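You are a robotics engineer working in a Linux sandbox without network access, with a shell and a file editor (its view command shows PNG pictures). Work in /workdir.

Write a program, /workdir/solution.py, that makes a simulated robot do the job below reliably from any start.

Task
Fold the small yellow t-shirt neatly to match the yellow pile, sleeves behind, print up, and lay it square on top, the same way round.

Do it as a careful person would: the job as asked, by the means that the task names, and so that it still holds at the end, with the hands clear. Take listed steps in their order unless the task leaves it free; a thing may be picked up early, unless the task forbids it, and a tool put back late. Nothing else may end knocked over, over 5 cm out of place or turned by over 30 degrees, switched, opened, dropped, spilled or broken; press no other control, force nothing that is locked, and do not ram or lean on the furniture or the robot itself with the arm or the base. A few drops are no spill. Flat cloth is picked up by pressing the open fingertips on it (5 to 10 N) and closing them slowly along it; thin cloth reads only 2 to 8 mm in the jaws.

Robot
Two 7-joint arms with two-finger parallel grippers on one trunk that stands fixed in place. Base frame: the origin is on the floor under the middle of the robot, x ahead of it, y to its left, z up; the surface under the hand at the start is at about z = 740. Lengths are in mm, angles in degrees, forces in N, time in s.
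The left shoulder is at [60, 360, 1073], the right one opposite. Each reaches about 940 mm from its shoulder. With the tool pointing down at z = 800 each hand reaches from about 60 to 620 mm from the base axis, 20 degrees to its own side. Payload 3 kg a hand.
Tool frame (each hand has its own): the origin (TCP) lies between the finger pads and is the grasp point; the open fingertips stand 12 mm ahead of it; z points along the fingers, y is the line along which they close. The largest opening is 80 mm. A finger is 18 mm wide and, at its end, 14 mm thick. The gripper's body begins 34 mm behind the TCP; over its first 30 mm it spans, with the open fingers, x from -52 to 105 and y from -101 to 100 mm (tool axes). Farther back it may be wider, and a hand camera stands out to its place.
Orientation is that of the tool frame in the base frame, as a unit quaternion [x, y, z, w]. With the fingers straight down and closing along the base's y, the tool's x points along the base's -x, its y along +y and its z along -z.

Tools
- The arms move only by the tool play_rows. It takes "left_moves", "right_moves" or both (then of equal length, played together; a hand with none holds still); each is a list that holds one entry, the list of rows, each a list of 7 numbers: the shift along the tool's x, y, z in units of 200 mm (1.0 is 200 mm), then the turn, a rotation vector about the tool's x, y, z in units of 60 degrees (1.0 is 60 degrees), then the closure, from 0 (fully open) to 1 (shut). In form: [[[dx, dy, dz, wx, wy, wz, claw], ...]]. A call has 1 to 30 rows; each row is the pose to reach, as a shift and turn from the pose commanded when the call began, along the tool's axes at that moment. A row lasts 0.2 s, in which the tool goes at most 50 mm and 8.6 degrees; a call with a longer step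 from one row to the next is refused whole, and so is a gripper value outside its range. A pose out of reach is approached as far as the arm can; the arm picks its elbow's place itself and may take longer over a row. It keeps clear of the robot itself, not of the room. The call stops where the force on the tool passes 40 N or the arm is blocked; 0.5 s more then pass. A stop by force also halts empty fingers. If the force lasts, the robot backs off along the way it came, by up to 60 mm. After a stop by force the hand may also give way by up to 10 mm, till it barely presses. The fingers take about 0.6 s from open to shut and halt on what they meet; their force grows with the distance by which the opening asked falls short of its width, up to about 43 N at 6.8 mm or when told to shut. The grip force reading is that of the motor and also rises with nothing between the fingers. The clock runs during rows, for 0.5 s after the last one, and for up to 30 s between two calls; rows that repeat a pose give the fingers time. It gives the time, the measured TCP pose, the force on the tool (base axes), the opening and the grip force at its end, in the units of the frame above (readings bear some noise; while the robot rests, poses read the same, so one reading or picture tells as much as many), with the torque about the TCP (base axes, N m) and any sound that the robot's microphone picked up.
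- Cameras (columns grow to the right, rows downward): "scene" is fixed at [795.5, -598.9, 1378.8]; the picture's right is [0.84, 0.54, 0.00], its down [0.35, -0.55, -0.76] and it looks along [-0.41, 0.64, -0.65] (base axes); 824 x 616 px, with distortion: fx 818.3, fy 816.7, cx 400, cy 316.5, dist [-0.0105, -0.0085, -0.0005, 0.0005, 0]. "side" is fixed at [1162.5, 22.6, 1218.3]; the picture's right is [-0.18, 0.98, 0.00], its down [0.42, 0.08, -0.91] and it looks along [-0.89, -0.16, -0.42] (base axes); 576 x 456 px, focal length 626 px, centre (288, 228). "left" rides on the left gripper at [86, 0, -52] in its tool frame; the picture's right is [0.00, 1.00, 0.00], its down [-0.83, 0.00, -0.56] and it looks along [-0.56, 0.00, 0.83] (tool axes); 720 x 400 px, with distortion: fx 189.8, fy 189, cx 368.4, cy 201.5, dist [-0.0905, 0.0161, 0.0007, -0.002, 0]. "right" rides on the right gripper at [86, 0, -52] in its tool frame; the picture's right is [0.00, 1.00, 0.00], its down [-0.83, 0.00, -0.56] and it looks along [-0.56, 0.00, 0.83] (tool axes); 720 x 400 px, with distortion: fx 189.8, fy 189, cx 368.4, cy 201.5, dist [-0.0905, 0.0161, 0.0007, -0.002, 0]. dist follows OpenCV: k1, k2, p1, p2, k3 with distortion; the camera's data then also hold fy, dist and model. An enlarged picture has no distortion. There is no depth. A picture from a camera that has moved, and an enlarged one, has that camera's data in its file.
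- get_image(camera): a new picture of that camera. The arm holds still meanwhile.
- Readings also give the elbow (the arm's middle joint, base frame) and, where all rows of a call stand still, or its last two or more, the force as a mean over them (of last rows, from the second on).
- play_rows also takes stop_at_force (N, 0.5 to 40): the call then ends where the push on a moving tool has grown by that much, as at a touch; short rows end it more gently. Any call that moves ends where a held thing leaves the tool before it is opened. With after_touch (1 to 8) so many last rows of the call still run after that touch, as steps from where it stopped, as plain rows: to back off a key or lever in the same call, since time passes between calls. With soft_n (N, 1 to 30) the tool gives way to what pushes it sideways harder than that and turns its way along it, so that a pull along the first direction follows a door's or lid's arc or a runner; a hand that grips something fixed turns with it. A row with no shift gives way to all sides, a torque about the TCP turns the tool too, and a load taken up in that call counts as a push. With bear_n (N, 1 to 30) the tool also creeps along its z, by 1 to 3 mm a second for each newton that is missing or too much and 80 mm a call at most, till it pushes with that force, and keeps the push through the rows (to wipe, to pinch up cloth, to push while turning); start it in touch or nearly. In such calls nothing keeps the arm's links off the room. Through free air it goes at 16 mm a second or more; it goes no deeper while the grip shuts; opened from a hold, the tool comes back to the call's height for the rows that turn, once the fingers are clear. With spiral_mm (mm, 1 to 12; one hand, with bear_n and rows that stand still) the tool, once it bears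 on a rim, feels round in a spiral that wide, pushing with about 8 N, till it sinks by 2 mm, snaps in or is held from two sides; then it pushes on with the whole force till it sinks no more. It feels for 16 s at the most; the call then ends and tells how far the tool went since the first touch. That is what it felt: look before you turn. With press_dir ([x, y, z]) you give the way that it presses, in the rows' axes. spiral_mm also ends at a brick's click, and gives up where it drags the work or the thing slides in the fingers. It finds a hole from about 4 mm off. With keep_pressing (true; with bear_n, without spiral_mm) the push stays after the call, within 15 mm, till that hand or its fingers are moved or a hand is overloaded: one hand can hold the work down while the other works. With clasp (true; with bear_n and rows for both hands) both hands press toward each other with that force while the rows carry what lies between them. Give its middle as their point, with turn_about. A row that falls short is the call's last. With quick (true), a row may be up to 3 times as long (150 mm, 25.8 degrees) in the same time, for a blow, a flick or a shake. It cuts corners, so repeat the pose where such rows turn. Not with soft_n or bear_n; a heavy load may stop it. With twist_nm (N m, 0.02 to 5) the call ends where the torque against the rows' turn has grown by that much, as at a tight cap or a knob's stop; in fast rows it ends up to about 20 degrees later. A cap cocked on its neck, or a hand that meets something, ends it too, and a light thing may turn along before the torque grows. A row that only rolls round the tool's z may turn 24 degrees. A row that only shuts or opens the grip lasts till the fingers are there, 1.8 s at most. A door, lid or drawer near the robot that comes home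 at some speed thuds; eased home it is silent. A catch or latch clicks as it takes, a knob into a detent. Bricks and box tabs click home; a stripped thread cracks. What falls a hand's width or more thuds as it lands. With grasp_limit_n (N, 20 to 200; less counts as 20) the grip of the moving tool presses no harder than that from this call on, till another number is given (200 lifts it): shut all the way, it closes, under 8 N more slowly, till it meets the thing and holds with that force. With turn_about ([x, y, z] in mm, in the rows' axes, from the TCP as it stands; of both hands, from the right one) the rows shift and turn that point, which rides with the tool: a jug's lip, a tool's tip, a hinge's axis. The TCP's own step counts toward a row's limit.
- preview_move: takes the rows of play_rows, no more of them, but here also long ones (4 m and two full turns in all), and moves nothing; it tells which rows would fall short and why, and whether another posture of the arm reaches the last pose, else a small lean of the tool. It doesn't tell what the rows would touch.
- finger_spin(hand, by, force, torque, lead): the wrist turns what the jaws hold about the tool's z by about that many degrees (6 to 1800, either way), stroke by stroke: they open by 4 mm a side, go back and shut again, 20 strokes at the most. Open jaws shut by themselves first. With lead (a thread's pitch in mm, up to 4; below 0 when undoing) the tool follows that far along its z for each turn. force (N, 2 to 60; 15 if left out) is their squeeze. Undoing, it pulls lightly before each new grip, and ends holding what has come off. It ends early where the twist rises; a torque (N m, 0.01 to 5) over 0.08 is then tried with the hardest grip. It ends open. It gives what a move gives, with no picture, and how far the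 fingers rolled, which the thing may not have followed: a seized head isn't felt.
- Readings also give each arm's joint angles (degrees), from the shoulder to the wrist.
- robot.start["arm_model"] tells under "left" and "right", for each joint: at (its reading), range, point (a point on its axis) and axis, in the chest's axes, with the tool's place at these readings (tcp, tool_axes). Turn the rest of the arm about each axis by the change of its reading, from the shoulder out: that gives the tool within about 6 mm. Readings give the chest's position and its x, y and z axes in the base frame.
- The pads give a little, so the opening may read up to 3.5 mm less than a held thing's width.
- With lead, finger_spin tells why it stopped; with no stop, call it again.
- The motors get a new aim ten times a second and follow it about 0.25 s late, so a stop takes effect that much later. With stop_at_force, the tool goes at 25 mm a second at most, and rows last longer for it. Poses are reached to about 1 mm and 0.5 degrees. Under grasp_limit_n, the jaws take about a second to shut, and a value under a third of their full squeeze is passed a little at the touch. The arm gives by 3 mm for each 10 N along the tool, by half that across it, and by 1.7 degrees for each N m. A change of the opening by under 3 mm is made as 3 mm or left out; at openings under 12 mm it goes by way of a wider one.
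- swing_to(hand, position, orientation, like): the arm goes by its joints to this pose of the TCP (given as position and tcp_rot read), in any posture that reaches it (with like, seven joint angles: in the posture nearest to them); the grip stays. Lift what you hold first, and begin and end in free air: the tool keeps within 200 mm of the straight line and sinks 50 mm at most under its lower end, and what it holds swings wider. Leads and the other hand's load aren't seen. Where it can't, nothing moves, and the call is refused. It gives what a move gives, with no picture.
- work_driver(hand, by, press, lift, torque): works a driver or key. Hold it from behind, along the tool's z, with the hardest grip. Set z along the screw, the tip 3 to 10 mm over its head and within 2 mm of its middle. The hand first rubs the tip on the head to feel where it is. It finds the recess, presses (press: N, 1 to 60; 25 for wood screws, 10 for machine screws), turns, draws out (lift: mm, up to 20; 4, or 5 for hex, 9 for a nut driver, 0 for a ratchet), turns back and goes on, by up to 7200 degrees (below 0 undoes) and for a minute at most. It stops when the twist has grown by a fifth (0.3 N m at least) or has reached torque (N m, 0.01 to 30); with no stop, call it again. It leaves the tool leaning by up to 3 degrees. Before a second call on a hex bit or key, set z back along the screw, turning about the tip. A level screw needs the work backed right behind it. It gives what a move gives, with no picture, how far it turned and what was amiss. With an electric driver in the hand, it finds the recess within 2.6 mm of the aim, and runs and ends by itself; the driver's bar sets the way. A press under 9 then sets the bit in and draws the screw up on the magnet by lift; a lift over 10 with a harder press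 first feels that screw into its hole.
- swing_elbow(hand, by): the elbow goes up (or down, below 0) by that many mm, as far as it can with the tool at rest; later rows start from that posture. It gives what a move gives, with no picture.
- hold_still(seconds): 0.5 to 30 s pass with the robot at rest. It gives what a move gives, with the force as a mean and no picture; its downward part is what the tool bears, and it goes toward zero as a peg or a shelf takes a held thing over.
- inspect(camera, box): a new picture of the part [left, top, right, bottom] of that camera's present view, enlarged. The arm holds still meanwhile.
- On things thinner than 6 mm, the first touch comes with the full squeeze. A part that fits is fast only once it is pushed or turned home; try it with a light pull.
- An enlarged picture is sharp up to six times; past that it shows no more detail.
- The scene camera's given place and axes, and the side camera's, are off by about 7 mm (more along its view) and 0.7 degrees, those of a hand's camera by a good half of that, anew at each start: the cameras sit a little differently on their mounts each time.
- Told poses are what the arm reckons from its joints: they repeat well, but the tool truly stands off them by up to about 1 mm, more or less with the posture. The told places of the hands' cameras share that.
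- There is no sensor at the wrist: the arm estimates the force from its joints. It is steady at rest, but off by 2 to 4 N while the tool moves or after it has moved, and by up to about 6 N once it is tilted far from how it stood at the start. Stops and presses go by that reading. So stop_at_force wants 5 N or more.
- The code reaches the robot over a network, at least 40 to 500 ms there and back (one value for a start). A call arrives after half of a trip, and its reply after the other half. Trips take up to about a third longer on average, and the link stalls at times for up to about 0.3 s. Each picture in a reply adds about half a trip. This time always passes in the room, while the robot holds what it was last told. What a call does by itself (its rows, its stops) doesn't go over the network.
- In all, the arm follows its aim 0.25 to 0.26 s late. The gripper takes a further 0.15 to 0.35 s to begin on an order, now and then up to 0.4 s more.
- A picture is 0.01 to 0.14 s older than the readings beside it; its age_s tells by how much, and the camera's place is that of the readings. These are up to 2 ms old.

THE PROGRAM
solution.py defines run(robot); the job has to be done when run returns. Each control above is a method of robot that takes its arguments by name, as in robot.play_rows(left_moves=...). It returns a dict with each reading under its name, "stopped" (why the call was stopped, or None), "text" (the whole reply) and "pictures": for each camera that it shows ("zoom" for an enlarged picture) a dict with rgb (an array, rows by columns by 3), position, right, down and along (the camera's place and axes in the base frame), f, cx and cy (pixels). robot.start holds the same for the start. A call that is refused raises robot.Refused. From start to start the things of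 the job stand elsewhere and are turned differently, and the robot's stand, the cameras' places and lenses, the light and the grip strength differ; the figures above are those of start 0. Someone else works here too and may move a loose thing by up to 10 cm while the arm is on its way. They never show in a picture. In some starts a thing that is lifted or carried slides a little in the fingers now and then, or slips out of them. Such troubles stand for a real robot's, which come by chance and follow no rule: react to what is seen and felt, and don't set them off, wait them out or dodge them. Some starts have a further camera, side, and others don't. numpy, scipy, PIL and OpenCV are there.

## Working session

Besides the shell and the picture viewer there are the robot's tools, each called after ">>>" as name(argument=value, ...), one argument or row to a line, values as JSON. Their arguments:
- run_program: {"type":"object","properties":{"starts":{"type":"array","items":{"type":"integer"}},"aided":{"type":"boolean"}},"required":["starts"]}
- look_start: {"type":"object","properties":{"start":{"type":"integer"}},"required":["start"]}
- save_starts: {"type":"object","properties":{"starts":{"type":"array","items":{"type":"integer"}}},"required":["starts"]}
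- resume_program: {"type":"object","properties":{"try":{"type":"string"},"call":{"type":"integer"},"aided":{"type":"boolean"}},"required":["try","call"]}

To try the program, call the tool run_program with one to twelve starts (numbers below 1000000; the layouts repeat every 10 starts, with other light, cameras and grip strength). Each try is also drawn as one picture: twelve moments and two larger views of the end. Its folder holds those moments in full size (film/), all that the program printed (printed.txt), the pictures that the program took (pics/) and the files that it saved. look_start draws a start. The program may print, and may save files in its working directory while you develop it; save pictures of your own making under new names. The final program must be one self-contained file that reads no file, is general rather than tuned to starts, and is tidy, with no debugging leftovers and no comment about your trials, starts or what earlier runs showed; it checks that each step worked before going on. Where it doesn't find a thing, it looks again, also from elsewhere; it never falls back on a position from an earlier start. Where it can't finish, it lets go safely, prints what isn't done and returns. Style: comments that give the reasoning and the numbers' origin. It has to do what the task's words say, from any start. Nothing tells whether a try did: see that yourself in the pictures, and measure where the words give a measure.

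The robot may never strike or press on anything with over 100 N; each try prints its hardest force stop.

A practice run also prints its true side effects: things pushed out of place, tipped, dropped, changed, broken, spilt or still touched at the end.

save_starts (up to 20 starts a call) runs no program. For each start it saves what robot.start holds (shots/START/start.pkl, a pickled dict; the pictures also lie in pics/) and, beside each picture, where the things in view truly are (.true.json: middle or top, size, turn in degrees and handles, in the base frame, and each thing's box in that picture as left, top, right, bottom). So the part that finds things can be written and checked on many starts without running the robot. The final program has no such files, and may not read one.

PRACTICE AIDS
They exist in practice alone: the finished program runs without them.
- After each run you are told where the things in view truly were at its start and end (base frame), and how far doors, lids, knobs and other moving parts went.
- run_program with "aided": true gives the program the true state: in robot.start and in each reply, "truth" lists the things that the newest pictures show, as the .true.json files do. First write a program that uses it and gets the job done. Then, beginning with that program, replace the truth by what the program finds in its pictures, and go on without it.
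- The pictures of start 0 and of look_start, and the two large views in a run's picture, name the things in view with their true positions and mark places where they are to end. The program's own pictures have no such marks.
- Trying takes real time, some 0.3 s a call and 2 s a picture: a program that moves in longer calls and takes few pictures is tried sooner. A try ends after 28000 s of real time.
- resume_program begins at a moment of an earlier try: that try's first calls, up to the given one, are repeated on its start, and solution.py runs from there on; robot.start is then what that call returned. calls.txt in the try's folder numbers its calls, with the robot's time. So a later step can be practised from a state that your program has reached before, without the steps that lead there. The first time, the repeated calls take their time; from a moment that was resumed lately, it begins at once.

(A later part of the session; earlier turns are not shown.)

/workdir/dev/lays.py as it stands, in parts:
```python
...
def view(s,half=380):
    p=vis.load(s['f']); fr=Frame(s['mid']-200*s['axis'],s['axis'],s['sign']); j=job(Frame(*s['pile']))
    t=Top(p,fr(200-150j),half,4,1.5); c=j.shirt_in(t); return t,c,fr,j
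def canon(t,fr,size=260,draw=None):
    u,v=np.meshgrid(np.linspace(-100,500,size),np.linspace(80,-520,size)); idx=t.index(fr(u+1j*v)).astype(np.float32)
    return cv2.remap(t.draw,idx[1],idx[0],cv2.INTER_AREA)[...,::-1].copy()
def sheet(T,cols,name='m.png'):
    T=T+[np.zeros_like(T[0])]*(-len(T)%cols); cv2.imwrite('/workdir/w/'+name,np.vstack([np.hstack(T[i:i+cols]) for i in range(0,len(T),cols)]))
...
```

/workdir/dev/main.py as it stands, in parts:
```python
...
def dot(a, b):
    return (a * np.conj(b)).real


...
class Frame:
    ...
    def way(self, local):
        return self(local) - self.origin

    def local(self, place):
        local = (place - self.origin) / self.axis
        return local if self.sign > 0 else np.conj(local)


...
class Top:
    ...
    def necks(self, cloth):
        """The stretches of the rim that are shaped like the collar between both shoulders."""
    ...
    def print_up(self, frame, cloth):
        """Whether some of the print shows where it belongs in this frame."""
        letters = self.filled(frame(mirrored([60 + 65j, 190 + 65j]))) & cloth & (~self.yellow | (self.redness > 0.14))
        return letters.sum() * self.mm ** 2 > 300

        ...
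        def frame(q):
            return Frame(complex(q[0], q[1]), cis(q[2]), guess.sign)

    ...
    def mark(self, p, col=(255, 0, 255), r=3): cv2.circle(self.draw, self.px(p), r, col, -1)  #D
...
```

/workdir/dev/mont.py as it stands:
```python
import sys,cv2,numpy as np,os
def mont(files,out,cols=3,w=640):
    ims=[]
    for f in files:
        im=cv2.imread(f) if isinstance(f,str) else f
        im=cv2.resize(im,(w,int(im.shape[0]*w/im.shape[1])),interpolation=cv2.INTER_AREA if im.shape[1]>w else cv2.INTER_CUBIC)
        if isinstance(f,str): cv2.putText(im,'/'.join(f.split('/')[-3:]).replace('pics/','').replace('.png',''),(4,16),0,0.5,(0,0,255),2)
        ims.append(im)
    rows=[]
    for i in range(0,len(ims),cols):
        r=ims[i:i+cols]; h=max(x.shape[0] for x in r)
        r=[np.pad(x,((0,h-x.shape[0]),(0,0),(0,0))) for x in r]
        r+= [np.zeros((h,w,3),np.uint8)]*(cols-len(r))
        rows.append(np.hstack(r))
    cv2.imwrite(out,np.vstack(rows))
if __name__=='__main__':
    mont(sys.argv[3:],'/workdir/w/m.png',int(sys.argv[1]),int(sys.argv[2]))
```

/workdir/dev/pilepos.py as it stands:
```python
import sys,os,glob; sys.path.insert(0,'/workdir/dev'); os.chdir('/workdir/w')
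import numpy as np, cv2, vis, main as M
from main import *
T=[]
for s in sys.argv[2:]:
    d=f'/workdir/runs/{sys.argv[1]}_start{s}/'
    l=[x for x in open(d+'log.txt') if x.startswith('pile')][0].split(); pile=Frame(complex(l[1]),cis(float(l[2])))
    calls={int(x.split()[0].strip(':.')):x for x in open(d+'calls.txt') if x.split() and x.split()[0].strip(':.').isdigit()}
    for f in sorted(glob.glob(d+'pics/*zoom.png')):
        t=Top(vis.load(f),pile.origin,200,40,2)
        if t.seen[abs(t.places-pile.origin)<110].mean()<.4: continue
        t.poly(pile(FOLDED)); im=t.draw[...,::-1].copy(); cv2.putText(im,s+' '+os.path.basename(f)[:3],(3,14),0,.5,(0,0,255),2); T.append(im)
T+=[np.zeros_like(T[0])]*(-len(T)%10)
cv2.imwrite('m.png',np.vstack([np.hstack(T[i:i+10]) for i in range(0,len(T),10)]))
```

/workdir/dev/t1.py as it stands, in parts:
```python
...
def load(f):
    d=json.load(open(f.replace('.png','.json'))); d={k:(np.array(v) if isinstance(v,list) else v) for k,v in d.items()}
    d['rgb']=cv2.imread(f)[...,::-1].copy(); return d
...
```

View /workdir/w/m.png

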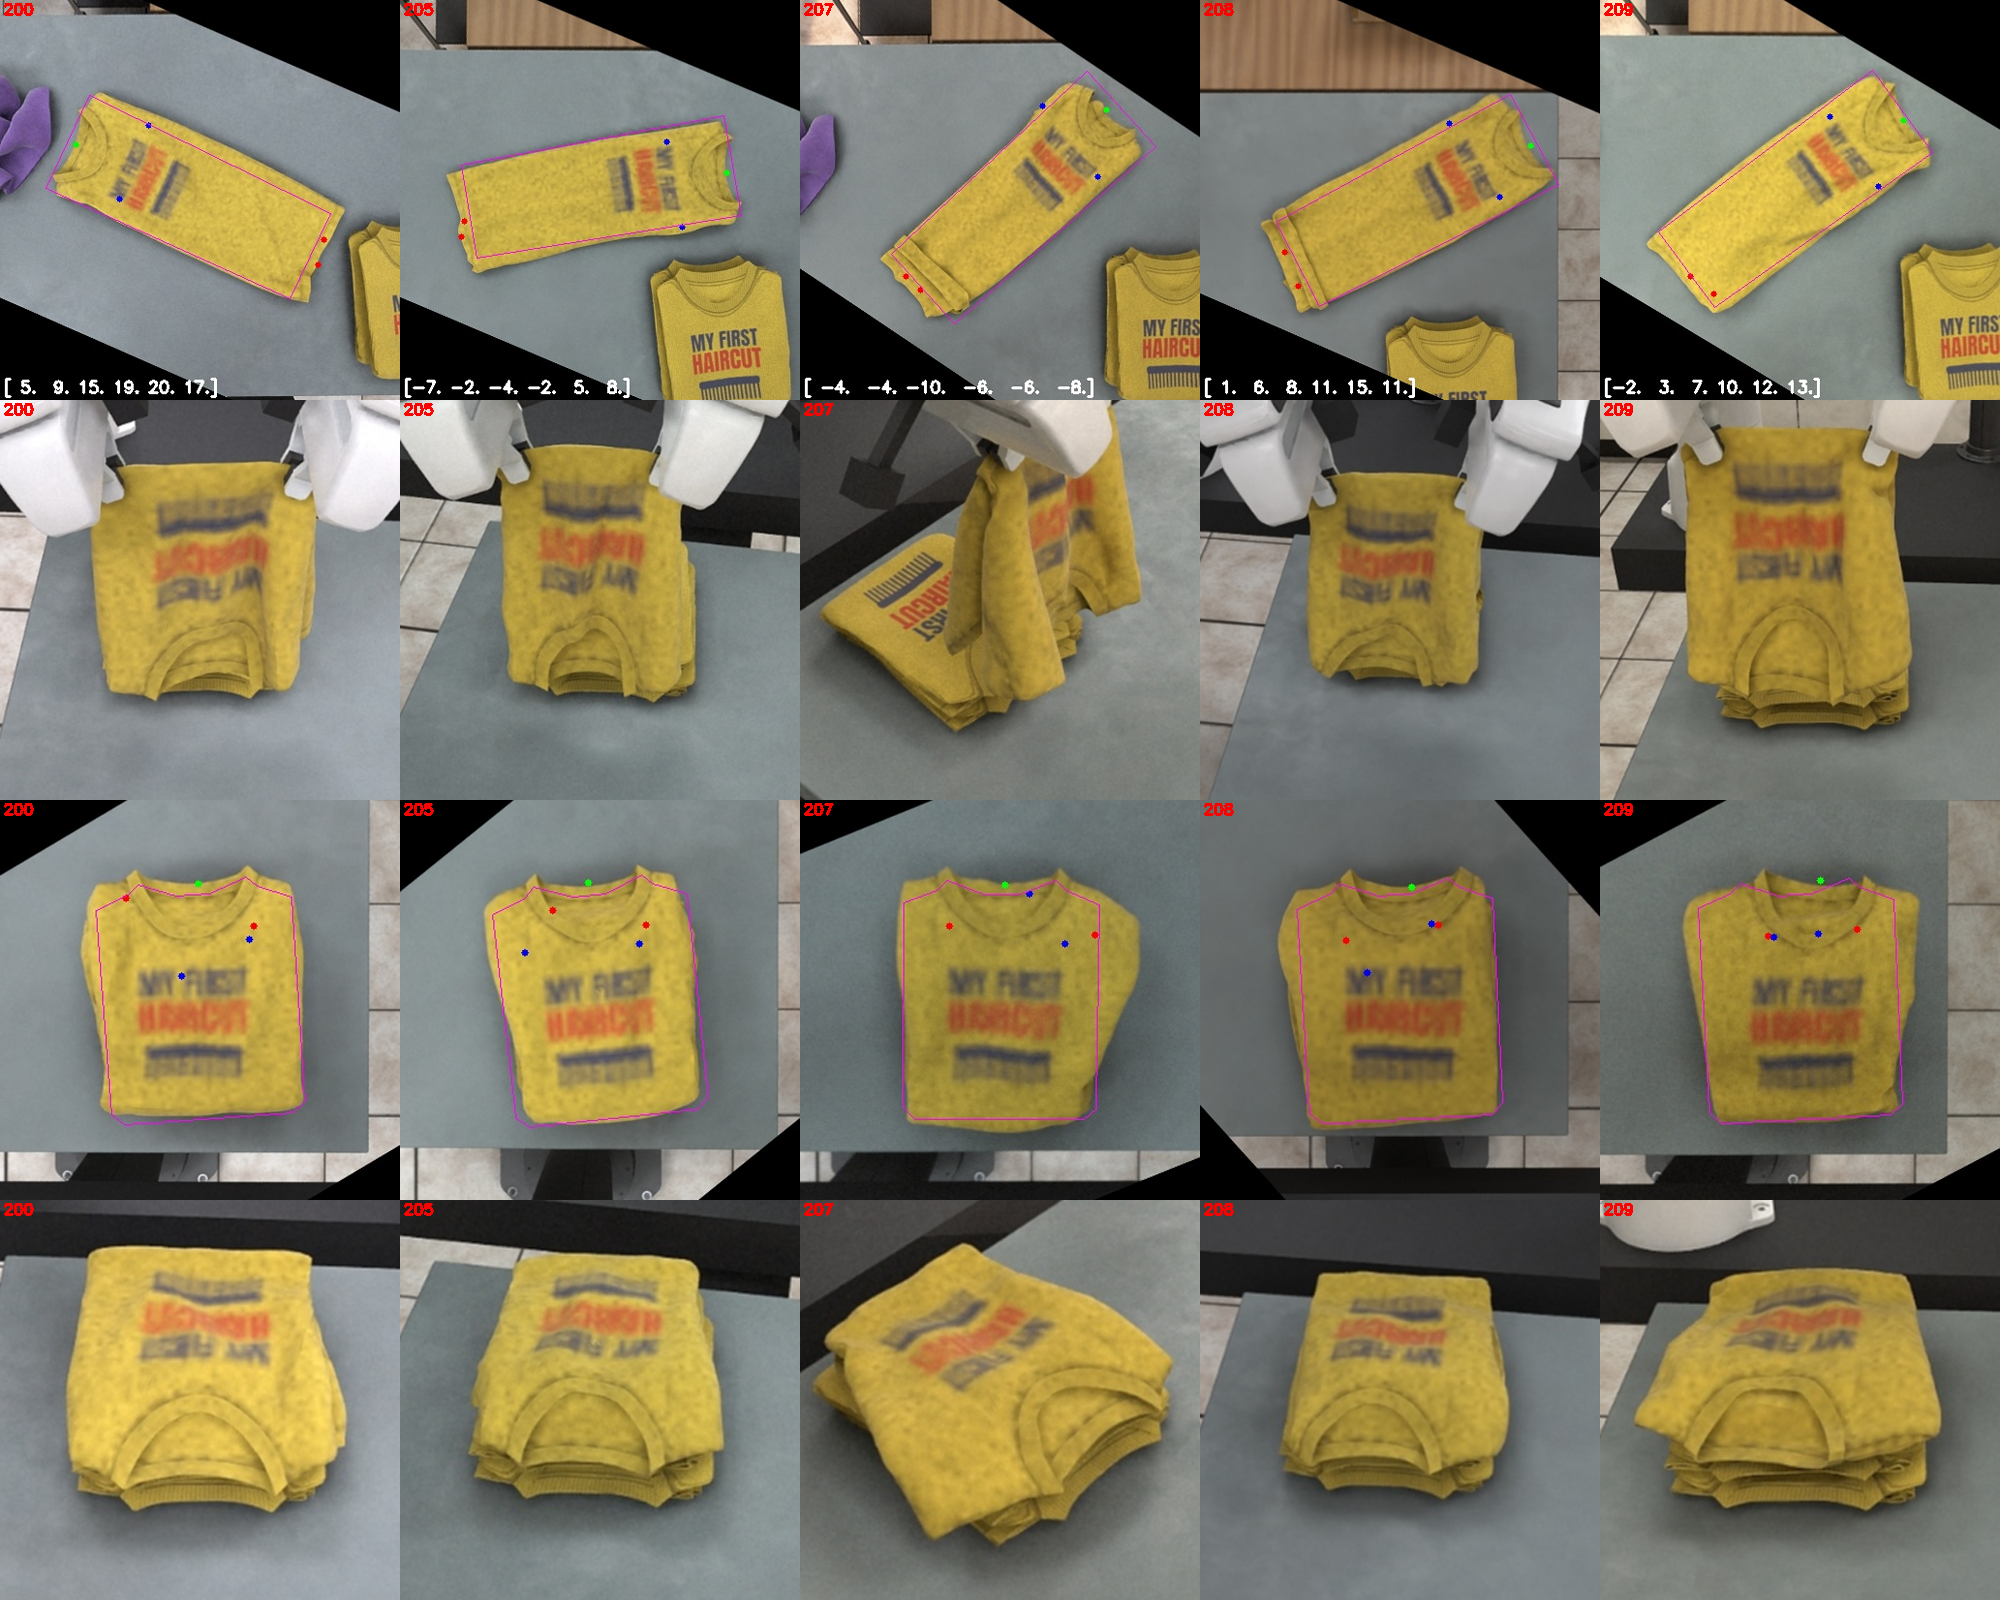

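```bash
cd /workdir; python3 dev/lays.py 016 017 018 019; cat > /tmp/a.py <<'EOF'
import sys; sys.path.insert(0,'/workdir/dev')
from lays import *
import lays
S=pickle.load(open('/workdir/w/lays.pkl','rb'))
S=[s for s in S if s['kind']!='tail']
out=[]
for i,s in enumerate(S):
    if s['kind']!='ends': continue
    try: t,c,fr,j=view(s)
    except Exception as e: continue
    N=[n for n in t.necks(c) if abs(n.frame.origin-s['truth'][4])<30]
    if not N: continue
    n=min(N,key=lambda n:n.flaw); f=n.frame
    L=f.local(s['truth']); far=np.sign(dot(f.way(1j),fr.way(-1j))); L=L if far>0 else np.conj(L)
    C=L[:2][np.argmin(np.abs(L[:2]))]; B=L[:2][np.argmax(np.abs(L[:2]))]; sl=L[2:4][np.argsort(L[2:4].imag)]
    nx=S[i+1] if i+1<len(S) and S[i+1]['name'].split('-')[0]==s['name'].split('-')[0] else None
    res=''
    if nx and nx['kind']=='neck':
        T=nx['truth']; res='NEXT hem-neck %4.0f %4.0f  hem %4.0f'%(*sorted(np.abs(T[:2]-T[4])),abs(T[0]-T[1]))
    print('%-8s flaw %.1f up %d C %4.0f %4.0f  B %4.0f %4.0f near sl %4.0f %4.0f far sl %4.0f %4.0f %s'%(s['name'],n.flaw,t.print_up(f,c),C.real,C.imag,B.real,B.imag,sl[0].real,sl[0].imag,sl[1].real,sl[1].imag,res))
EOF
python3 /tmp/a.py
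```

```text
Counter({'tail': 241, 'ends': 124, 'neck': 43, 'side': 37, 'drape': 35, 'hem': 32})
150-86   flaw 2.1 up 0 C  137  105  B  402  110 near sl  111 -211 far sl  111  247 
152-79   flaw 3.1 up 1 C  196   82  B  391   29 near sl   75 -239 far sl  106  229 
152-187  flaw 2.0 up 0 C  170  231  B  381  120 near sl   50  -86 far sl   85  239 
153-89   flaw 5.1 up 0 C    1  108  B  254   93 near sl   52 -223 far sl  179  180 
154-74   flaw 1.4 up 0 C  190  101  B  398   91 near sl   90 -239 far sl   96  239 
155-73   flaw 1.4 up 0 C  161  113  B  396  137 near sl  114 -212 far sl   94  241 
156-71   flaw 1.4 up 0 C   75  145  B  372  157 near sl   60 -202 far sl   98  236 
156-169  flaw 5.3 up 0 C  307  113  B  386  106 near sl   91  -54 far sl  102  229 
157-98   flaw 1.6 up 1 C  163   83  B  379  108 near sl   98 -222 far sl   84  235 
157-323  flaw 1.3 up 0 C   82  134  B  365  138 near sl   90 -222 far sl   96  241 
159-89   flaw 1.4 up 0 C   75  132  B  367  128 near sl   96 -174 far sl   84  243 
159-174  flaw 4.1 up 0 C  173   79  B  352   98 near sl   26 -193 far sl  129  237 
159-363  flaw 1.1 up 1 C  166   86  B  405  123 near sl   77 -238 far sl   92  245 
160-94   flaw 1.8 up 0 C  235   88  B  400   94 near sl  103 -227 far sl  104  241 
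160-356  flaw 1.5 up 1 C  160   89  B  403  124 near sl   88 -231 far sl   94  234 
167-90   flaw 1.1 up 0 C  113  178  B  397  156 near sl   31 -158 far sl   91  258 
167-192  flaw 1.2 up 0 C   82  147  B  337  193 near sl   81 -183 far sl   92  253 
167-301  flaw 3.6 up 0 C   69  147  B  316  146 near sl   66 -174 far sl  106  246 
170-80   flaw 1.1 up 1 C  164   59  B  398   89 near sl   85 -237 far sl   96  235 
170-215  flaw 1.4 up 0 C   94  158  B  371   96 near sl   34 -157 far sl   99  238 
171-83   flaw 1.5 up 0 C   83  142  B  365  159 near sl   53 -191 far sl   88  241 
173-334  flaw 2.3 up 0 C  220   70  B  388   44 near sl   62 -210 far sl  102  241 
175-86   flaw 1.6 up 0 C  129  109  B  374  146 near sl  119 -204 far sl   98  241 
175-229  flaw 1.7 up 0 C   28  122  B  248  164 near sl   86 -201 far sl   95  223 
175-336  flaw 1.5 up 0 C  165   88  B  408  125 near sl  102 -236 far sl   94  241 
176-114  flaw 4.8 up 0 C  -24   67  B  111  150 near sl   93 -230 far sl  130  211 
176-182  flaw 1.7 up 1 C  237   78  B  361  131 near sl   67 -142 far sl  110  228 
176-265  flaw 1.5 up 0 C  113  113  B  390  139 near sl   95 -213 far sl   97  228 
176-358  flaw 3.4 up 1 C  159   77  B  383   91 near sl   94 -228 far sl   99  220 
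178-249  flaw 1.2 up 1 C  147   87  B  394  144 near sl   85 -226 far sl   84  247 
178-373  flaw 2.1 up 0 C    5   89  B  251  199 near sl  115 -228 far sl   96  236 
179-134  flaw 4.6 up 1 C  167  142  B  380  149 near sl    2 -117 far sl   80  242 
181-78   flaw 1.3 up 1 C  183   95  B  386  101 near sl  108 -202 far sl   98  240 
181-134  flaw 1.4 up 0 C   91  127  B  386  133 near sl   82 -214 far sl   95  241 
187-94   flaw 2.3 up 1 C  112  100  B  324  116 near sl  110 -217 far sl   75  236 
183-79   flaw 1.9 up 1 C  176   96  B  382  103 near sl  112 -219 far sl   93  244 NEXT hem-neck  211  270  hem  255
183-421  flaw 2.3 up 0 C  161   97  B  407   85 near sl   94 -236 far sl   96  237 
186-76   flaw 1.0 up 1 C   40  103  B  313  154 near sl   95 -221 far sl   76  240 NEXT hem-neck  237  292  hem  260
186-229  flaw 1.7 up 1 C   92  130  B  376  148 near sl   89 -209 far sl   90  248 NEXT hem-neck  314  335  hem  262
186-355  flaw 1.9 up 1 C  158   97  B  389  124 near sl  105 -219 far sl   80  243 NEXT hem-neck  184  250  hem  242
190-151  flaw 3.4 up 1 C  274  162  B  364  170 near sl  -21  -19 far sl   88  243 NEXT hem-neck  350  417  hem  187
191-180  flaw 2.2 up 0 C   53  140  B  296  181 near sl   72 -195 far sl   86  243 NEXT hem-neck  142  307  hem  255
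191-275  flaw 2.9 up 0 C   20   86  B  225  180 near sl   96 -212 far sl   77  230 NEXT hem-neck  368  385  hem  281
192-140  flaw 3.0 up 0 C  203   94  B  377  122 near sl   95 -178 far sl   85  244 NEXT hem-neck  279  321  hem  231
192-244  flaw 5.2 up 0 C   86  247  B  355  206 near sl  -22  -52 far sl   46  246 
192-319  flaw 2.4 up 0 C  107  246  B  365  181 near sl   -9  -50 far sl   91  255 NEXT hem-neck  207  339  hem  175
192-409  flaw 4.4 up 0 C   91  264  B  340  180 near sl  -20  -58 far sl   56  259 
193-80   flaw 2.5 up 0 C   22  122  B  303  123 near sl   84 -179 far sl  105  226 NEXT hem-neck  195  281  hem  140
194-240  flaw 3.4 up 0 C   91  135  B  362  119 near sl   75 -214 far sl   99  224 
194-288  flaw 1.6 up 0 C   90  149  B  388  151 near sl   84 -149 far sl   99  244 NEXT hem-neck  300  371  hem  284
195-76   flaw 2.1 up 1 C  140  106  B  421  105 near sl  108 -220 far sl  102  243 NEXT hem-neck  397  435  hem  273
195-342  flaw 1.9 up 1 C  188  106  B  406  110 near sl  106 -225 far sl   91  239 NEXT hem-neck  369  396  hem  293
196-146  flaw 1.6 up 1 C   76  135  B  379  158 near sl   75 -197 far sl   83  243 NEXT hem-neck  287  346  hem  271
196-389  flaw 1.7 up 0 C   89  129  B  378  121 near sl   60 -209 far sl  105  242 
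197-110  flaw 1.2 up 1 C  155  102  B  391  130 near sl  106 -214 far sl   82  251 
198-390  flaw 1.6 up 0 C  105  179  B  377  128 near sl   20 -163 far sl  101  247 
200-127  flaw 1.3 up 1 C  171   53  B  385  114 near sl   96 -221 far sl   96  238 NEXT hem-neck  395  399  hem  278
201-76   flaw 3.1 up 1 C   -6   90  B  266  178 near sl   87 -227 far sl   75  226 NEXT hem-neck  100  254  hem  161
201-207  flaw 1.1 up 1 C   10  100  B  278  213 near sl  102 -214 far sl   87  245 NEXT hem-neck   98  351  hem  272
201-290  flaw 1.5 up 0 C   35  136  B  265  179 near sl   70 -193 far sl   78  245 NEXT hem-neck  131  382  hem  298
202-297  flaw 6.5 up 0 C  101  185  B  389  142 near sl   -9 -124 far sl   74  220 
202-378  flaw 1.4 up 0 C  223   86  B  393  149 near sl  124 -206 far sl   89  243 NEXT hem-neck  268  269  hem  254
203-95   flaw 1.3 up 1 C  165  105  B  394  145 near sl  109 -215 far sl   81  244 NEXT hem-neck  296  338  hem  262
203-337  flaw 1.8 up 0 C  210   97  B  382  151 near sl  111 -197 far sl  101  242 NEXT hem-neck  234  246  hem  257
204-139  flaw 1.7 up 0 C   -4  158  B  273  234 near sl   37 -179 far sl   76  251 NEXT hem-neck  143  252  hem  228
204-323  flaw 1.7 up 0 C   45  151  B  333  193 near sl   69 -175 far sl   73  243 NEXT hem-neck  154  273  hem  255
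204-421  flaw 1.3 up 1 C   85  156  B  379  144 near sl   10 -180 far sl   89  244 
205-107  flaw 1.4 up 0 C  110  137  B  347  123 near sl   81 -213 far sl   94  244 NEXT hem-neck  341  385  hem  268
206-78   flaw 1.0 up 1 C  148   89  B  411  120 near sl  105 -233 far sl   92  241 NEXT hem-neck  413  422  hem  285
206-203  flaw 1.2 up 1 C   96  100  B  388   99 near sl   91 -236 far sl   87  233 NEXT hem-neck  407  425  hem  287
206-341  flaw 6.2 up 0 C  303  158  B  430   36 near sl    5   69 far sl  149  189 
206-389  flaw 1.7 up 0 C   63  102  B  350  161 near sl   96 -233 far sl  110  227 NEXT hem-neck  134  308  hem  205
207-367  flaw 1.9 up 0 C  172  100  B  414  130 near sl  115 -210 far sl   91  243 NEXT hem-neck  419  448  hem  276
209-71   flaw 2.4 up 0 C   74  140  B  371  151 near sl   83 -205 far sl   96  246 NEXT hem-neck  317  323  hem  232
209-330  flaw 6.7 up 1 C  341  149  B  437  -60 near sl   -2   80 far sl  205  182 
209-376  flaw 1.9 up 0 C  206   71  B  408  125 near sl  100 -217 far sl   83  240 NEXT hem-neck  426  439  hem  279
213-98   flaw 1.5 up 1 C  154  104  B  396  130 near sl  107 -214 far sl   86  239 NEXT hem-neck  308  335  hem  275
213-295  flaw 1.3 up 1 C   60   91  B  345  153 near sl   94 -236 far sl   99  236 NEXT hem-neck  267  309  hem  259
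216-72   flaw 1.3 up 1 C  130   95  B  408   92 near sl   90 -239 far sl   93  233 NEXT hem-neck  424  430  hem  292
216-256  flaw 1.7 up 1 C  112  152  B  399  158 near sl   59 -183 far sl   98  249 NEXT hem-neck  373  427  hem  309
216-388  flaw 6.7 up 0 C  303  165  B  432  -25 near sl   23   76 far sl  173  188 
216-428  flaw 1.4 up 1 C  165  107  B  424   99 near sl   47 -182 far sl  109  241 
```

```bash
cd /workdir; cat > /tmp/a.py <<'EOF'
import sys; sys.path.insert(0,'/workdir/dev')
from lays import *
S=pickle.load(open('/workdir/w/lays.pkl','rb')); T=[]
for n in '201-76 201-207 201-290 204-139 204-323 206-389 191-180 193-80 186-76 178-373 200-127 205-107 209-71 206-78 207-367 209-376 216-72 202-378 195-76 213-295'.split():
    s=[s for s in S if s['name']==n and s['kind']=='ends'][0]
    t,c,fr,j=view(s)
    for z,col in zip(s['truth'],[(255,0,0)]*2+[(0,0,255)]*2+[(0,255,0)]): t.mark(z,col)
    im=canon(t,fr,400)[:330]; cv2.putText(im,n+' s%d'%s['sign'],(3,14),0,.5,(0,0,255),2); T.append(im)
sheet(T,5)
EOF
python3 /tmp/a.py; grep -B3 -A6 "^lay ends" runs/019_start201/log.txt | cut -c1-250 | head -40
```

```text
  t=59.6 (1 rows) R [684. 106. 768.] y46 w4.3 F[-1, 1, 0] j3 16 e-27
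   MISS right 5.16 [686.2+107.j   32.3  +0.j   46.2  +0.j   -0.2  +0.4j   0.   +0.j ]
  plans ends left [1, -1] [3.5, 2.0]
lay ends 2.03 left (720+184j) 76.0 -1 start v -340.0 end 0.0 span inf
  t=67.9 (30 rows) L [770. 382. 768.] y-20 w2.6 F[-1, 0, 2] j3 -12 e-27 R [671. -14. 768.] y-4 w4.3 F[0, 1, 0] j3 16 e-52
  t=71.1 (6 rows) L [800. 374. 890.] y-20 w44.2 F[-2, 2, 3] j3 -13 e-30 R [700. -22. 890.] y-4 w44.4 F[1, 0, 2] j3 13 e-29
  t=76.4 (18 rows) R [ 317. -726. 1070.] y-55 w44.4 F[0, 2, -1] j3 -25 e-46 L [ 654.  199. 1185.] y-15 w78.2 F[-2, 0, 0] j3 -11 e-12
   truth {'top_z': 776.0, 'own_corners': [[668.0, -33.0, 742.0], [505.0, 201.0, 742.0], [770.0, 397.0, 751.0], [487.0, 44.0, 771.0]], 'lies_open': 0.53, 'neck': [557.0, 269.0, 742.0]}
CREASE 1 shift 0j flaws [3.4 1.6 0.9 0.1 0.  0.  2.6 8.8] band 99.0 level False
CREASE -1 shift -0j flaws [1.1 0.3 2.2 0.4 0.  0.  3.  5.5] band 99.0 level False
--
  t=188.3 (1 rows) R [654.  76. 756.] y9 w3.1 F[0, 2, 7] j3 -2 e4
  t=189.4 (1 rows) R [653.  76. 767.] y9 w3.1 F[0, -1, 0] j3 -2 e4
  plans ends left [1, -1] [4.1, 2.1]
lay ends 2.13 left (720+184j) 76.0 -1 start v -340.0 end 0.0 span inf
  t=198.5 (30 rows) L [773. 391. 768.] y-13 w2.6 F[-2, -1, 1] j3 1 e-6 R [668. -22. 769.] y-34 w3.1 F[0, 0, 0] j3 -2 e-11
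  t=201.8 (6 rows) L [802. 382. 889.] y-13 w43.7 F[-2, 0, 4] j3 4 e8 R [698. -31. 890.] y-34 w43.9 F[0, -1, 2] j3 -9 e21
  t=207.5 (20 rows) R [ 319. -727. 1071.] y-55 w43.9 F[0, -2, -1] j3 -49 e-110 L [ 654.  199. 1185.] y-15 w79.7 F[0, 0, 1] j3 9 e10
   truth {'top_z': 771.0, 'own_corners': [[669.0, -42.0, 742.0], [520.0, 208.0, 742.0], [780.0, 406.0, 747.0], [496.0, 46.0, 749.0]], 'lies_open': 0.51, 'neck': [563.0, 297.0, 742.0]}
CREASE 1 shift 0j flaws [2.9 1.9 1.1 0.  0.  0.  2.  9.5] band 99.0 level False
CREASE -1 shift -0j flaws [1.5 1.5 2.1 0.5 0.  0.  2.9 5.9] band 99.0 level False
--
  t=273.4 (2 rows) R [630.  77. 754.] y2 w2.9 F[1, -1, 4] j3 1 e-3
  t=274.5 (1 rows) R [629.  77. 766.] y2 w2.9 F[-1, 0, -1] j3 1 e-1
  plans ends left [1, -1] [3.5, 2.0]
lay ends 2.03 left (720+184j) 76.0 -1 start v -340.0 end 0.0 span inf
  t=282.9 (30 rows) L [767. 382. 767.] y-11 w3.1 F[-2, 0, 2] j3 -13 e-28 R [671. -14. 768.] y-39 w2.9 F[1, 1, 2] j3 0 e-17
  t=285.5 (6 rows) L [796. 375. 889.] y-11 w43.9 F[-1, -2, 4] j3 -12 e-26 R [700. -22. 891.] y-39 w44.4 F[-1, -1, 1] j3 -7 e15
  t=290.1 (18 rows) R [ 319. -730. 1072.] y-55 w44.4 F[2, -2, -2] j3 -47 e-100 L [ 654.  199. 1184.] y-15 w79.9 F[-2, 0, 2] j3 -8 e-10
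   truth {'top_z': 778.0, 'own_corners': [[727.0, 388.0, 753.0], [524.0, 273.0, 748.0], [662.0, -27.0, 768.0], [529.0, 390.0, 747.0]], 'lies_open': 0.57, 'neck': [524.0, 135.0, 742.0]}
CREASE 1 shift 0j flaws [1.3 1.1 1.8 0.4 0.  0.  3.5 7.7] band 99.0 level False
CREASE -1 shift -0j flaws [2.7 1.3 1.9 0.3 0.  0.  3.3 6.3] band 99.0 level False
```

View /workdir/w/m.png

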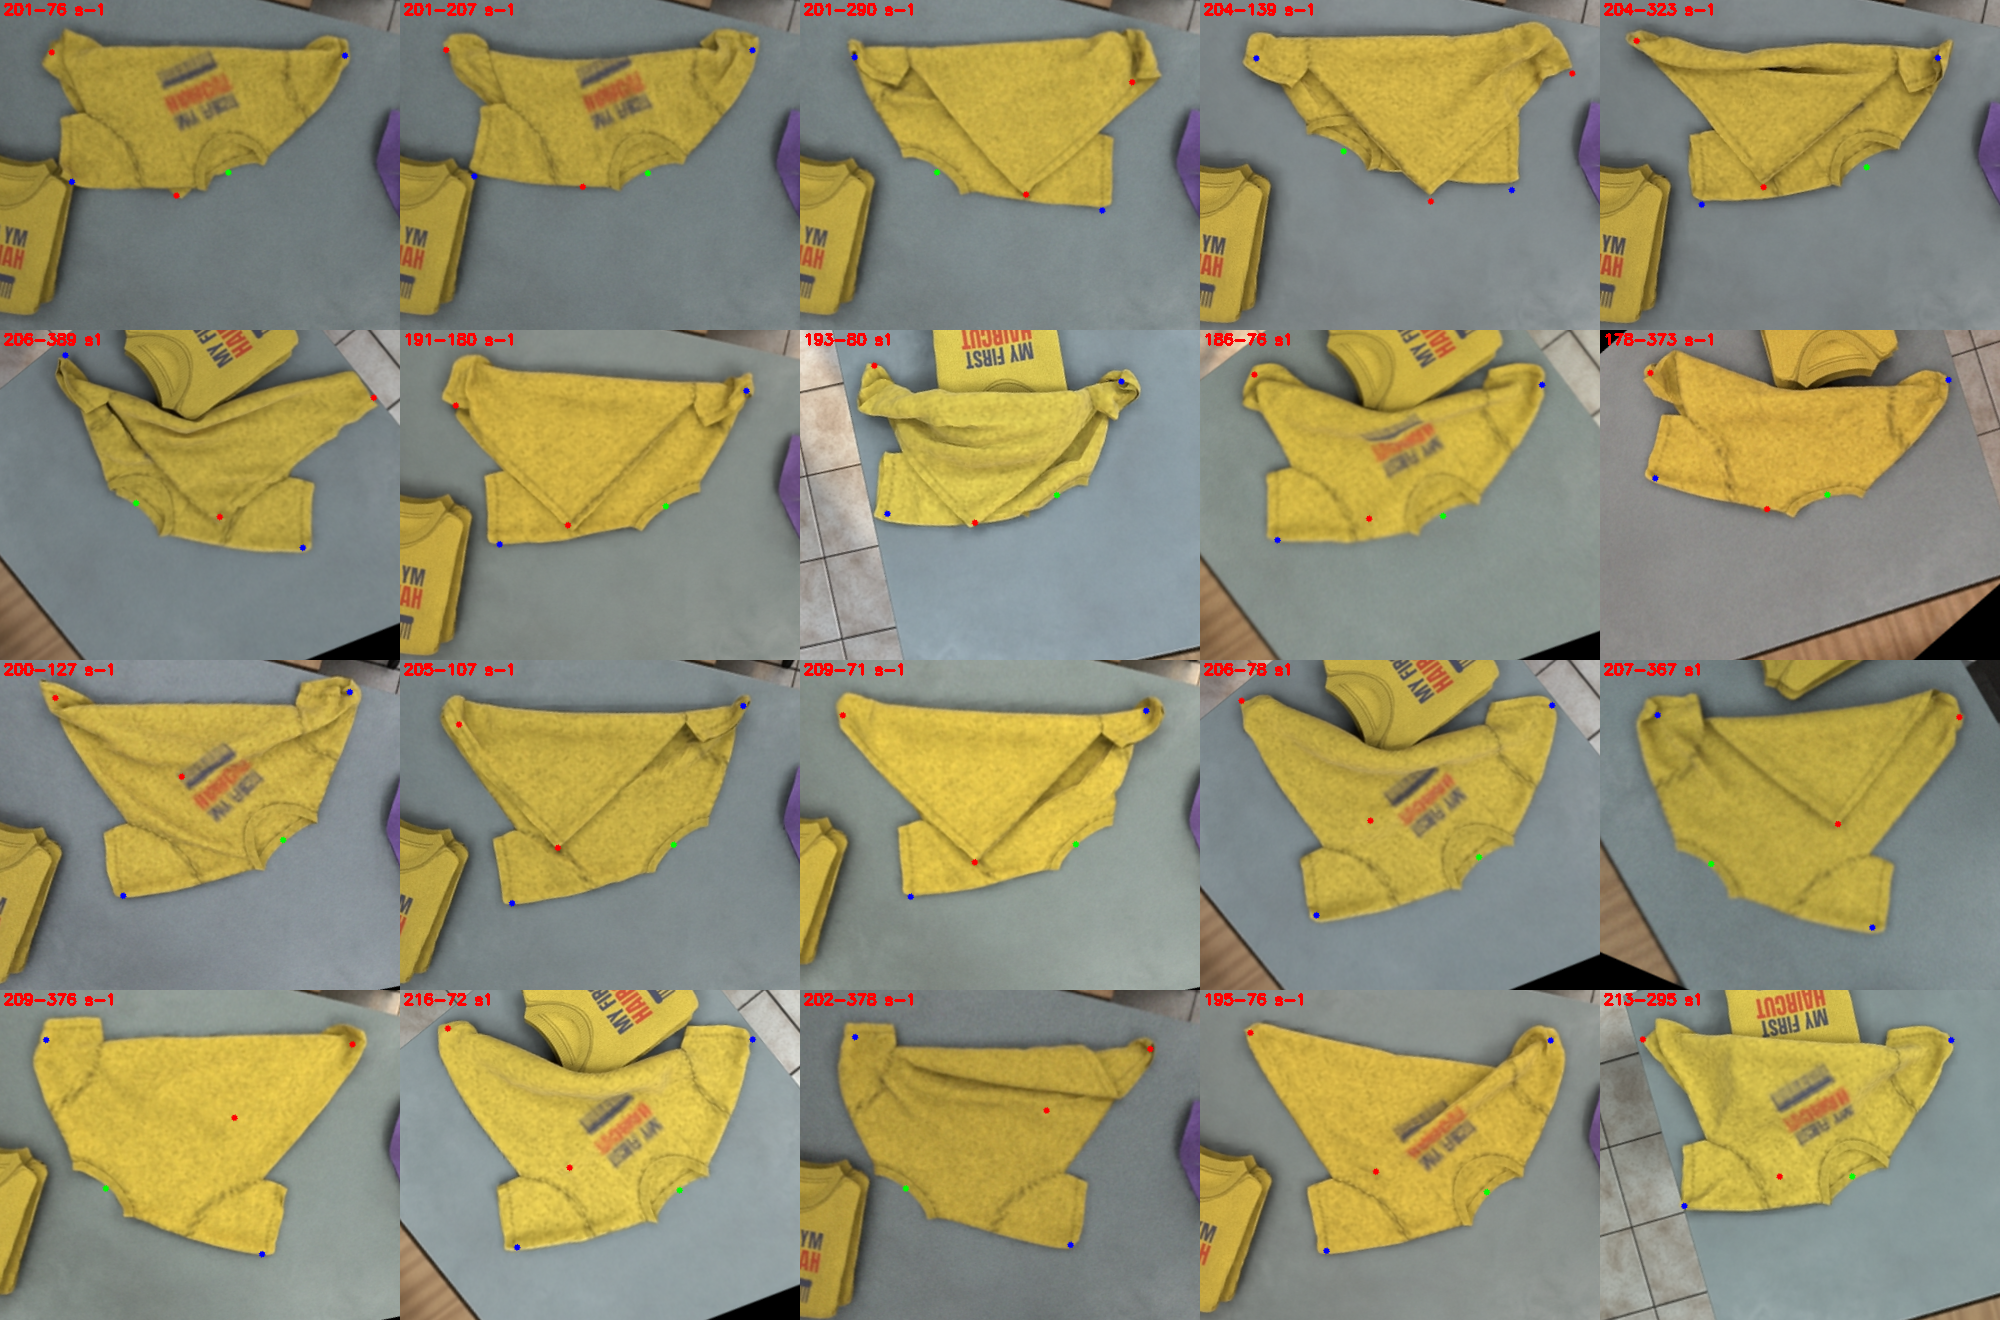

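```bash
cd /workdir; grep -vE "^  t=|^   truth" runs/019_start203/log.txt | cut -c1-200 | tail -62; echo; grep -n -B14 -A12 "MISHAP" runs/019_start206/log.txt | cut -c1-260
```

```text
   MISS right 9.7 [796.2+56.6j  40.1 +0.j   51.7 +0.j   14.5+16.5j   0.  +0.j ]
lay neck 8.52 right (444+508j) -126.0 -1 start v -315.0 end -30.0 span 259.55
   room 23.98 29 32
   MISS right 5.8 [413.1-605.4j 301.2  +0.j  -42.4  +0.j    0.   +0.j   44.   +0.j ]
CREASE 1 shift -0j flaws [2.3 2.1 0.9 0.7 0.  0.  1.3 3.5] band 102.0 level False
   hem [480.+650.j 324.+422.j] flaw 9.692203
  end hem [643.+515.j 573.+305.j] flaw 5 cost 10.18 left print up True
  plans hem right [1] [33.4, 21.0]
  end hem [643.+515.j 573.+305.j] flaw 5 cost 354426407.0 right print up True
   MISS right 7.08 [573.2+305.4j 150.   +0.j   69.3  +0.j    6.4 +16.8j  48.   +0.j ]
   MISS right 5.57 [573.2+305.4j  15.2  +0.j   69.3  +0.j    6.4 +16.8j  48.   +0.j ]
   MISS right 4.99 [573.9+304.9j  36.2  +0.j   69.2  +0.j    7.1 +17.5j   0.   +0.j ]
lay hem 20.97 right (786+160j) -90.0 1 start v -390.0 end 0.0 span 221.26
CREASE 1 shift (-0+0j) flaws [1.7 1.7 2.1 0.  0.  0.  1.9 4.5] band 103.0 level False
CREASE -1 shift -0j flaws [1.2 1.4 1.5 0.5 0.  0.  1.  3.9] band 103.0 level False
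   hem [448.+392.j 410.+132.j] flaw 26.90611
   hem [468.-18.j 783.+29.j] flaw 8.651626
   hem [783. +29.j 801.+315.j] flaw 3.479102
  end hem [784.+305.j 772. +45.j] flaw 3.479102 cost 2.03 left print up False
  plans hem right [-1] [25.3, 26.1]
  end hem [784.+305.j 772. +45.j] flaw 3.479102 cost 1186952.26 right print up False
lay hem 25.26 right (498+412j) -160.0 -1 start v -415.0 end 0.0 span 259.61
   room -8.82 40 41
MISHAP the arms would meet
trail left 0.43 (720+526j) 80.0
TAIL 0 441.18
trail left 0.58 (708+526j) 82.0
TAIL 1 451.32
  plans ends left [1, -1] [10.9, 20.8, 14.2, 19.6]
lay ends 10.87 left (420+250j) 74.0 1 start v -340.0 end 0.0 span inf
CREASE 1 shift 0j flaws [3.6 1.7 0.6 0.  0.  0.  2.3 3.5] band 104.0 level False
CREASE -1 shift 0j flaws [3.9 2.4 1.8 0.1 0.  0.  1.9 2.8] band 104.0 level False
   hem [361.+18.j 657.+48.j] flaw 14.709485
  end neck [658.+205.j 559.+397.j] flaw 1.89 cost 10435.38 left print up False
  end neck [658.+205.j 559.+397.j] flaw 1.89 cost 2.5 right print up False
  plans hem right [-1] [26.8, 27.6]
  plans hem left [-1] [33.5, 21.0]
  plans neck right [1] [27.9, 23.5, 11.6]
  plans hem right [1] [33.4, 21.0]
  plans hem left [1] [25.2, 26.0]
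  plans neck right [-1] [9.4, 8.5, 10.2]
lay neck 8.52 right (444+508j) -126.0 -1 start v -315.0 end -30.0 span 215.91
   room 16.43 32 35
   room 18.9 0 35
   MISS right 4.76 [318.1-728.6j 330.   +0.j  -55.   +0.j    0.   +0.j   44.   +0.j ]
CREASE 1 shift -0j flaws [1.6 1.8 1.  1.1 0.  0.  0.6 4.1] band 103.0 level False
   hem [354.+385.j 561.+194.j] flaw 11.159149
   hem [561.+194.j 756.+397.j] flaw 8.175101
   hem [756.+397.j 572.+655.j] flaw 10.342471
  end hem [736.+397.j 569.+212.j] flaw 5 cost 2.26 left print up True
  plans hem right [1] [33.4, 21.0]
  end hem [736.+397.j 569.+212.j] flaw 5 cost 16687711.76 right print up True
lay hem 20.97 right (786+160j) -90.0 1 start v -390.0 end 0.0 span 249.26
CREASE -1 shift (18.08+6.59j) flaws [2.1 0.4 0.4 0.1 0.9 0.3 0.9 0.4] band 93.0 level True
   hem [458.+338.j 498.  -1.j] flaw 15.435394
   hem [498. -1.j 822.+27.j] flaw 10.447831
   hem [822. +27.j 816.+317.j] flaw 2.7602382
  end hem [802.+302.j 807. +40.j] flaw 2.7602382 cost 15.44 left print up True
  end hem [802.+302.j 807. +40.j] flaw 2.7602382 cost 3054282.23 right print up True
   MISS right 5.35 [807.1+40.3j  15.2 +0.j   61.1 +0.j    8.7+15.8j  48.  +0.j ]
   MISS right 6.8 [809.4+40.6j  36.5 +0.j   61.1 +0.j   15.4+19.8j   0.  +0.j ]
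lay hem 20.97 right (786+160j) -90.0 1 start v -390.0 end 0.0 span 262.15

124-  t=263.6 swing right [318.5, -729.0, 1069.4] [-55.1, -16.5, 0.2, 136.9, -0.2, 59.6, 0.1] None
125-  t=266.5 (7 rows) R [ 318. -728. 1071.] y-55 w43.9 F[0, 0, 0] j3 0 e0 L [ 663.  132. 1117.] y-21 w79.9 F[0, 0, 0] j3 29 e36
126-   truth {'top_z': 770.0, 'own_corners': [[661.0, 317.0, 742.0], [640.0, 303.0, 742.0], [804.0, 6.0, 742.0], [697.0, -14.0, 745.0]], 'lies_open': 0.48, 'neck': [751.0, -84.0, 742.0]}
127-STRIP (-18.23-1.52j) 3.96 slant 0.38 ends [  7.6 425.9] sides [[-69.0, -71.0, -72.0, -73.0, -70.0, -68.0], [96.0, 94.0, 91.0, 90.0, 90.0, 92.0]] excess [ 7.  9.  7. 11. 11. 14.] flaws [ 0.6 -0.4  0.7  0.   0.6]
128-  t=272.3 (22 rows) L [ 317.  730. 1069.] y55 w79.9 F[1, 1, -2] j3 -9 e14 R [ 531.  -11. 1068.] y36 w79.9 F[0, -1, -1] j3 47 e-66
129-   truth {'top_z': 770.0, 'own_corners': [[661.0, 317.0, 742.0], [640.0, 303.0, 742.0], [804.0, 6.0, 742.0], [697.0, -14.0, 745.0]], 'lies_open': 0.48, 'neck': [751.0, -84.0, 742.0]}
130-pile (477.96-52.65j) 130.81 2.08 42
131-waist cost 12.14
132-  t=275.3 swing right [627.6, 90.3, 889.5] [38.1, 41.3, 0.6, 85.4, -1.8, 50.7, 22.1] None
133-  t=276.8 (1 rows) R [628.  91. 891.] y18 w49.8 F[1, 0, -1] j3 1 e-0 L [ 318.  730. 1069.] y55 w79.9 F[2, 0, -1] j3 -8 e14
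134-  SWING REFUSED it found no way there; nothing moved
135-   room -1.04 31 36
136-   room -1.94 40 43
137-   room -23.81 33 43
138:MISHAP the arms would meet
139-  t=279.8 (10 rows) R [ 538.  -97. 1186.] y29 w79.9 F[1, 1, 0] j3 1 e-0 L [ 547.  373. 1185.] y1 w79.9 F[1, 1, -1] j3 19 e-3
140-  t=282.1 (4 rows) R [ 675. -158. 1212.] y18 w79.9 F[-1, -1, 0] j3 -4 e3 L [ 704.  371. 1205.] y1 w79.9 F[0, 0, 0] j3 20 e21
141-survey [ 5.8  6.2 18.8 12.7]
142-  t=287.4 (12 rows) L [ 319.  728. 1070.] y55 w79.9 F[1, 1, 0] j3 -7 e11 R [ 525.    4. 1066.] y38 w79.9 F[2, -1, -1] j3 6 e-8
143-   truth {'top_z': 770.0, 'own_corners': [[661.0, 317.0, 742.0], [640.0, 303.0, 742.0], [804.0, 6.0, 742.0], [697.0, -14.0, 745.0]], 'lies_open': 0.48, 'neck': [751.0, -84.0, 742.0]}
144-pile (477.44-51.96j) 130.95 1.98 42
145-  t=294.3 (22 rows) R [ 317. -728. 1070.] y-55 w79.9 F[0, 0, 0] j3 -40 e-81 L [ 656.  126. 1202.] y-22 w79.9 F[0, 2, 0] j3 32 e37
146-   truth {'top_z': 770.0, 'own_corners': [[661.0, 317.0, 742.0], [640.0, 303.0, 742.0], [804.0, 6.0, 742.0], [697.0, -14.0, 745.0]], 'lies_open': 0.48, 'neck': [751.0, -84.0, 742.0]}
147-CREASE -1 shift 0j flaws [1.1 0.6 0.6 0.1 0.  0.  0.7 7.3] band 101.0 level False
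148-CREASE 1 shift (-24.84+49.76j) flaws [1.2 0.6 0.5 0.1 1.2 2.5 0.9 1.1] band 91.0 level True
149-CREASE -1 shift (-20.26+25.93j) flaws [0.9 0.9 0.4 0.1 1.  1.3 0.9 0.7] band 91.0 level True
150-corner right (690.95-105.28j)
```

```bash
cd /workdir; python3 dev/mont.py 3 660 runs/019_start203/v15_hem.jpg runs/019_start203/v10_hem.jpg runs/019_start203/v07_neck.jpg runs/019_start206/v07_neck.jpg runs/019_start216/v07_crease.jpg runs/019_start213/v13_moved.jpg; python3 dev/pilepos.py 019 203 213 206 216
```

```text
(no output)
```

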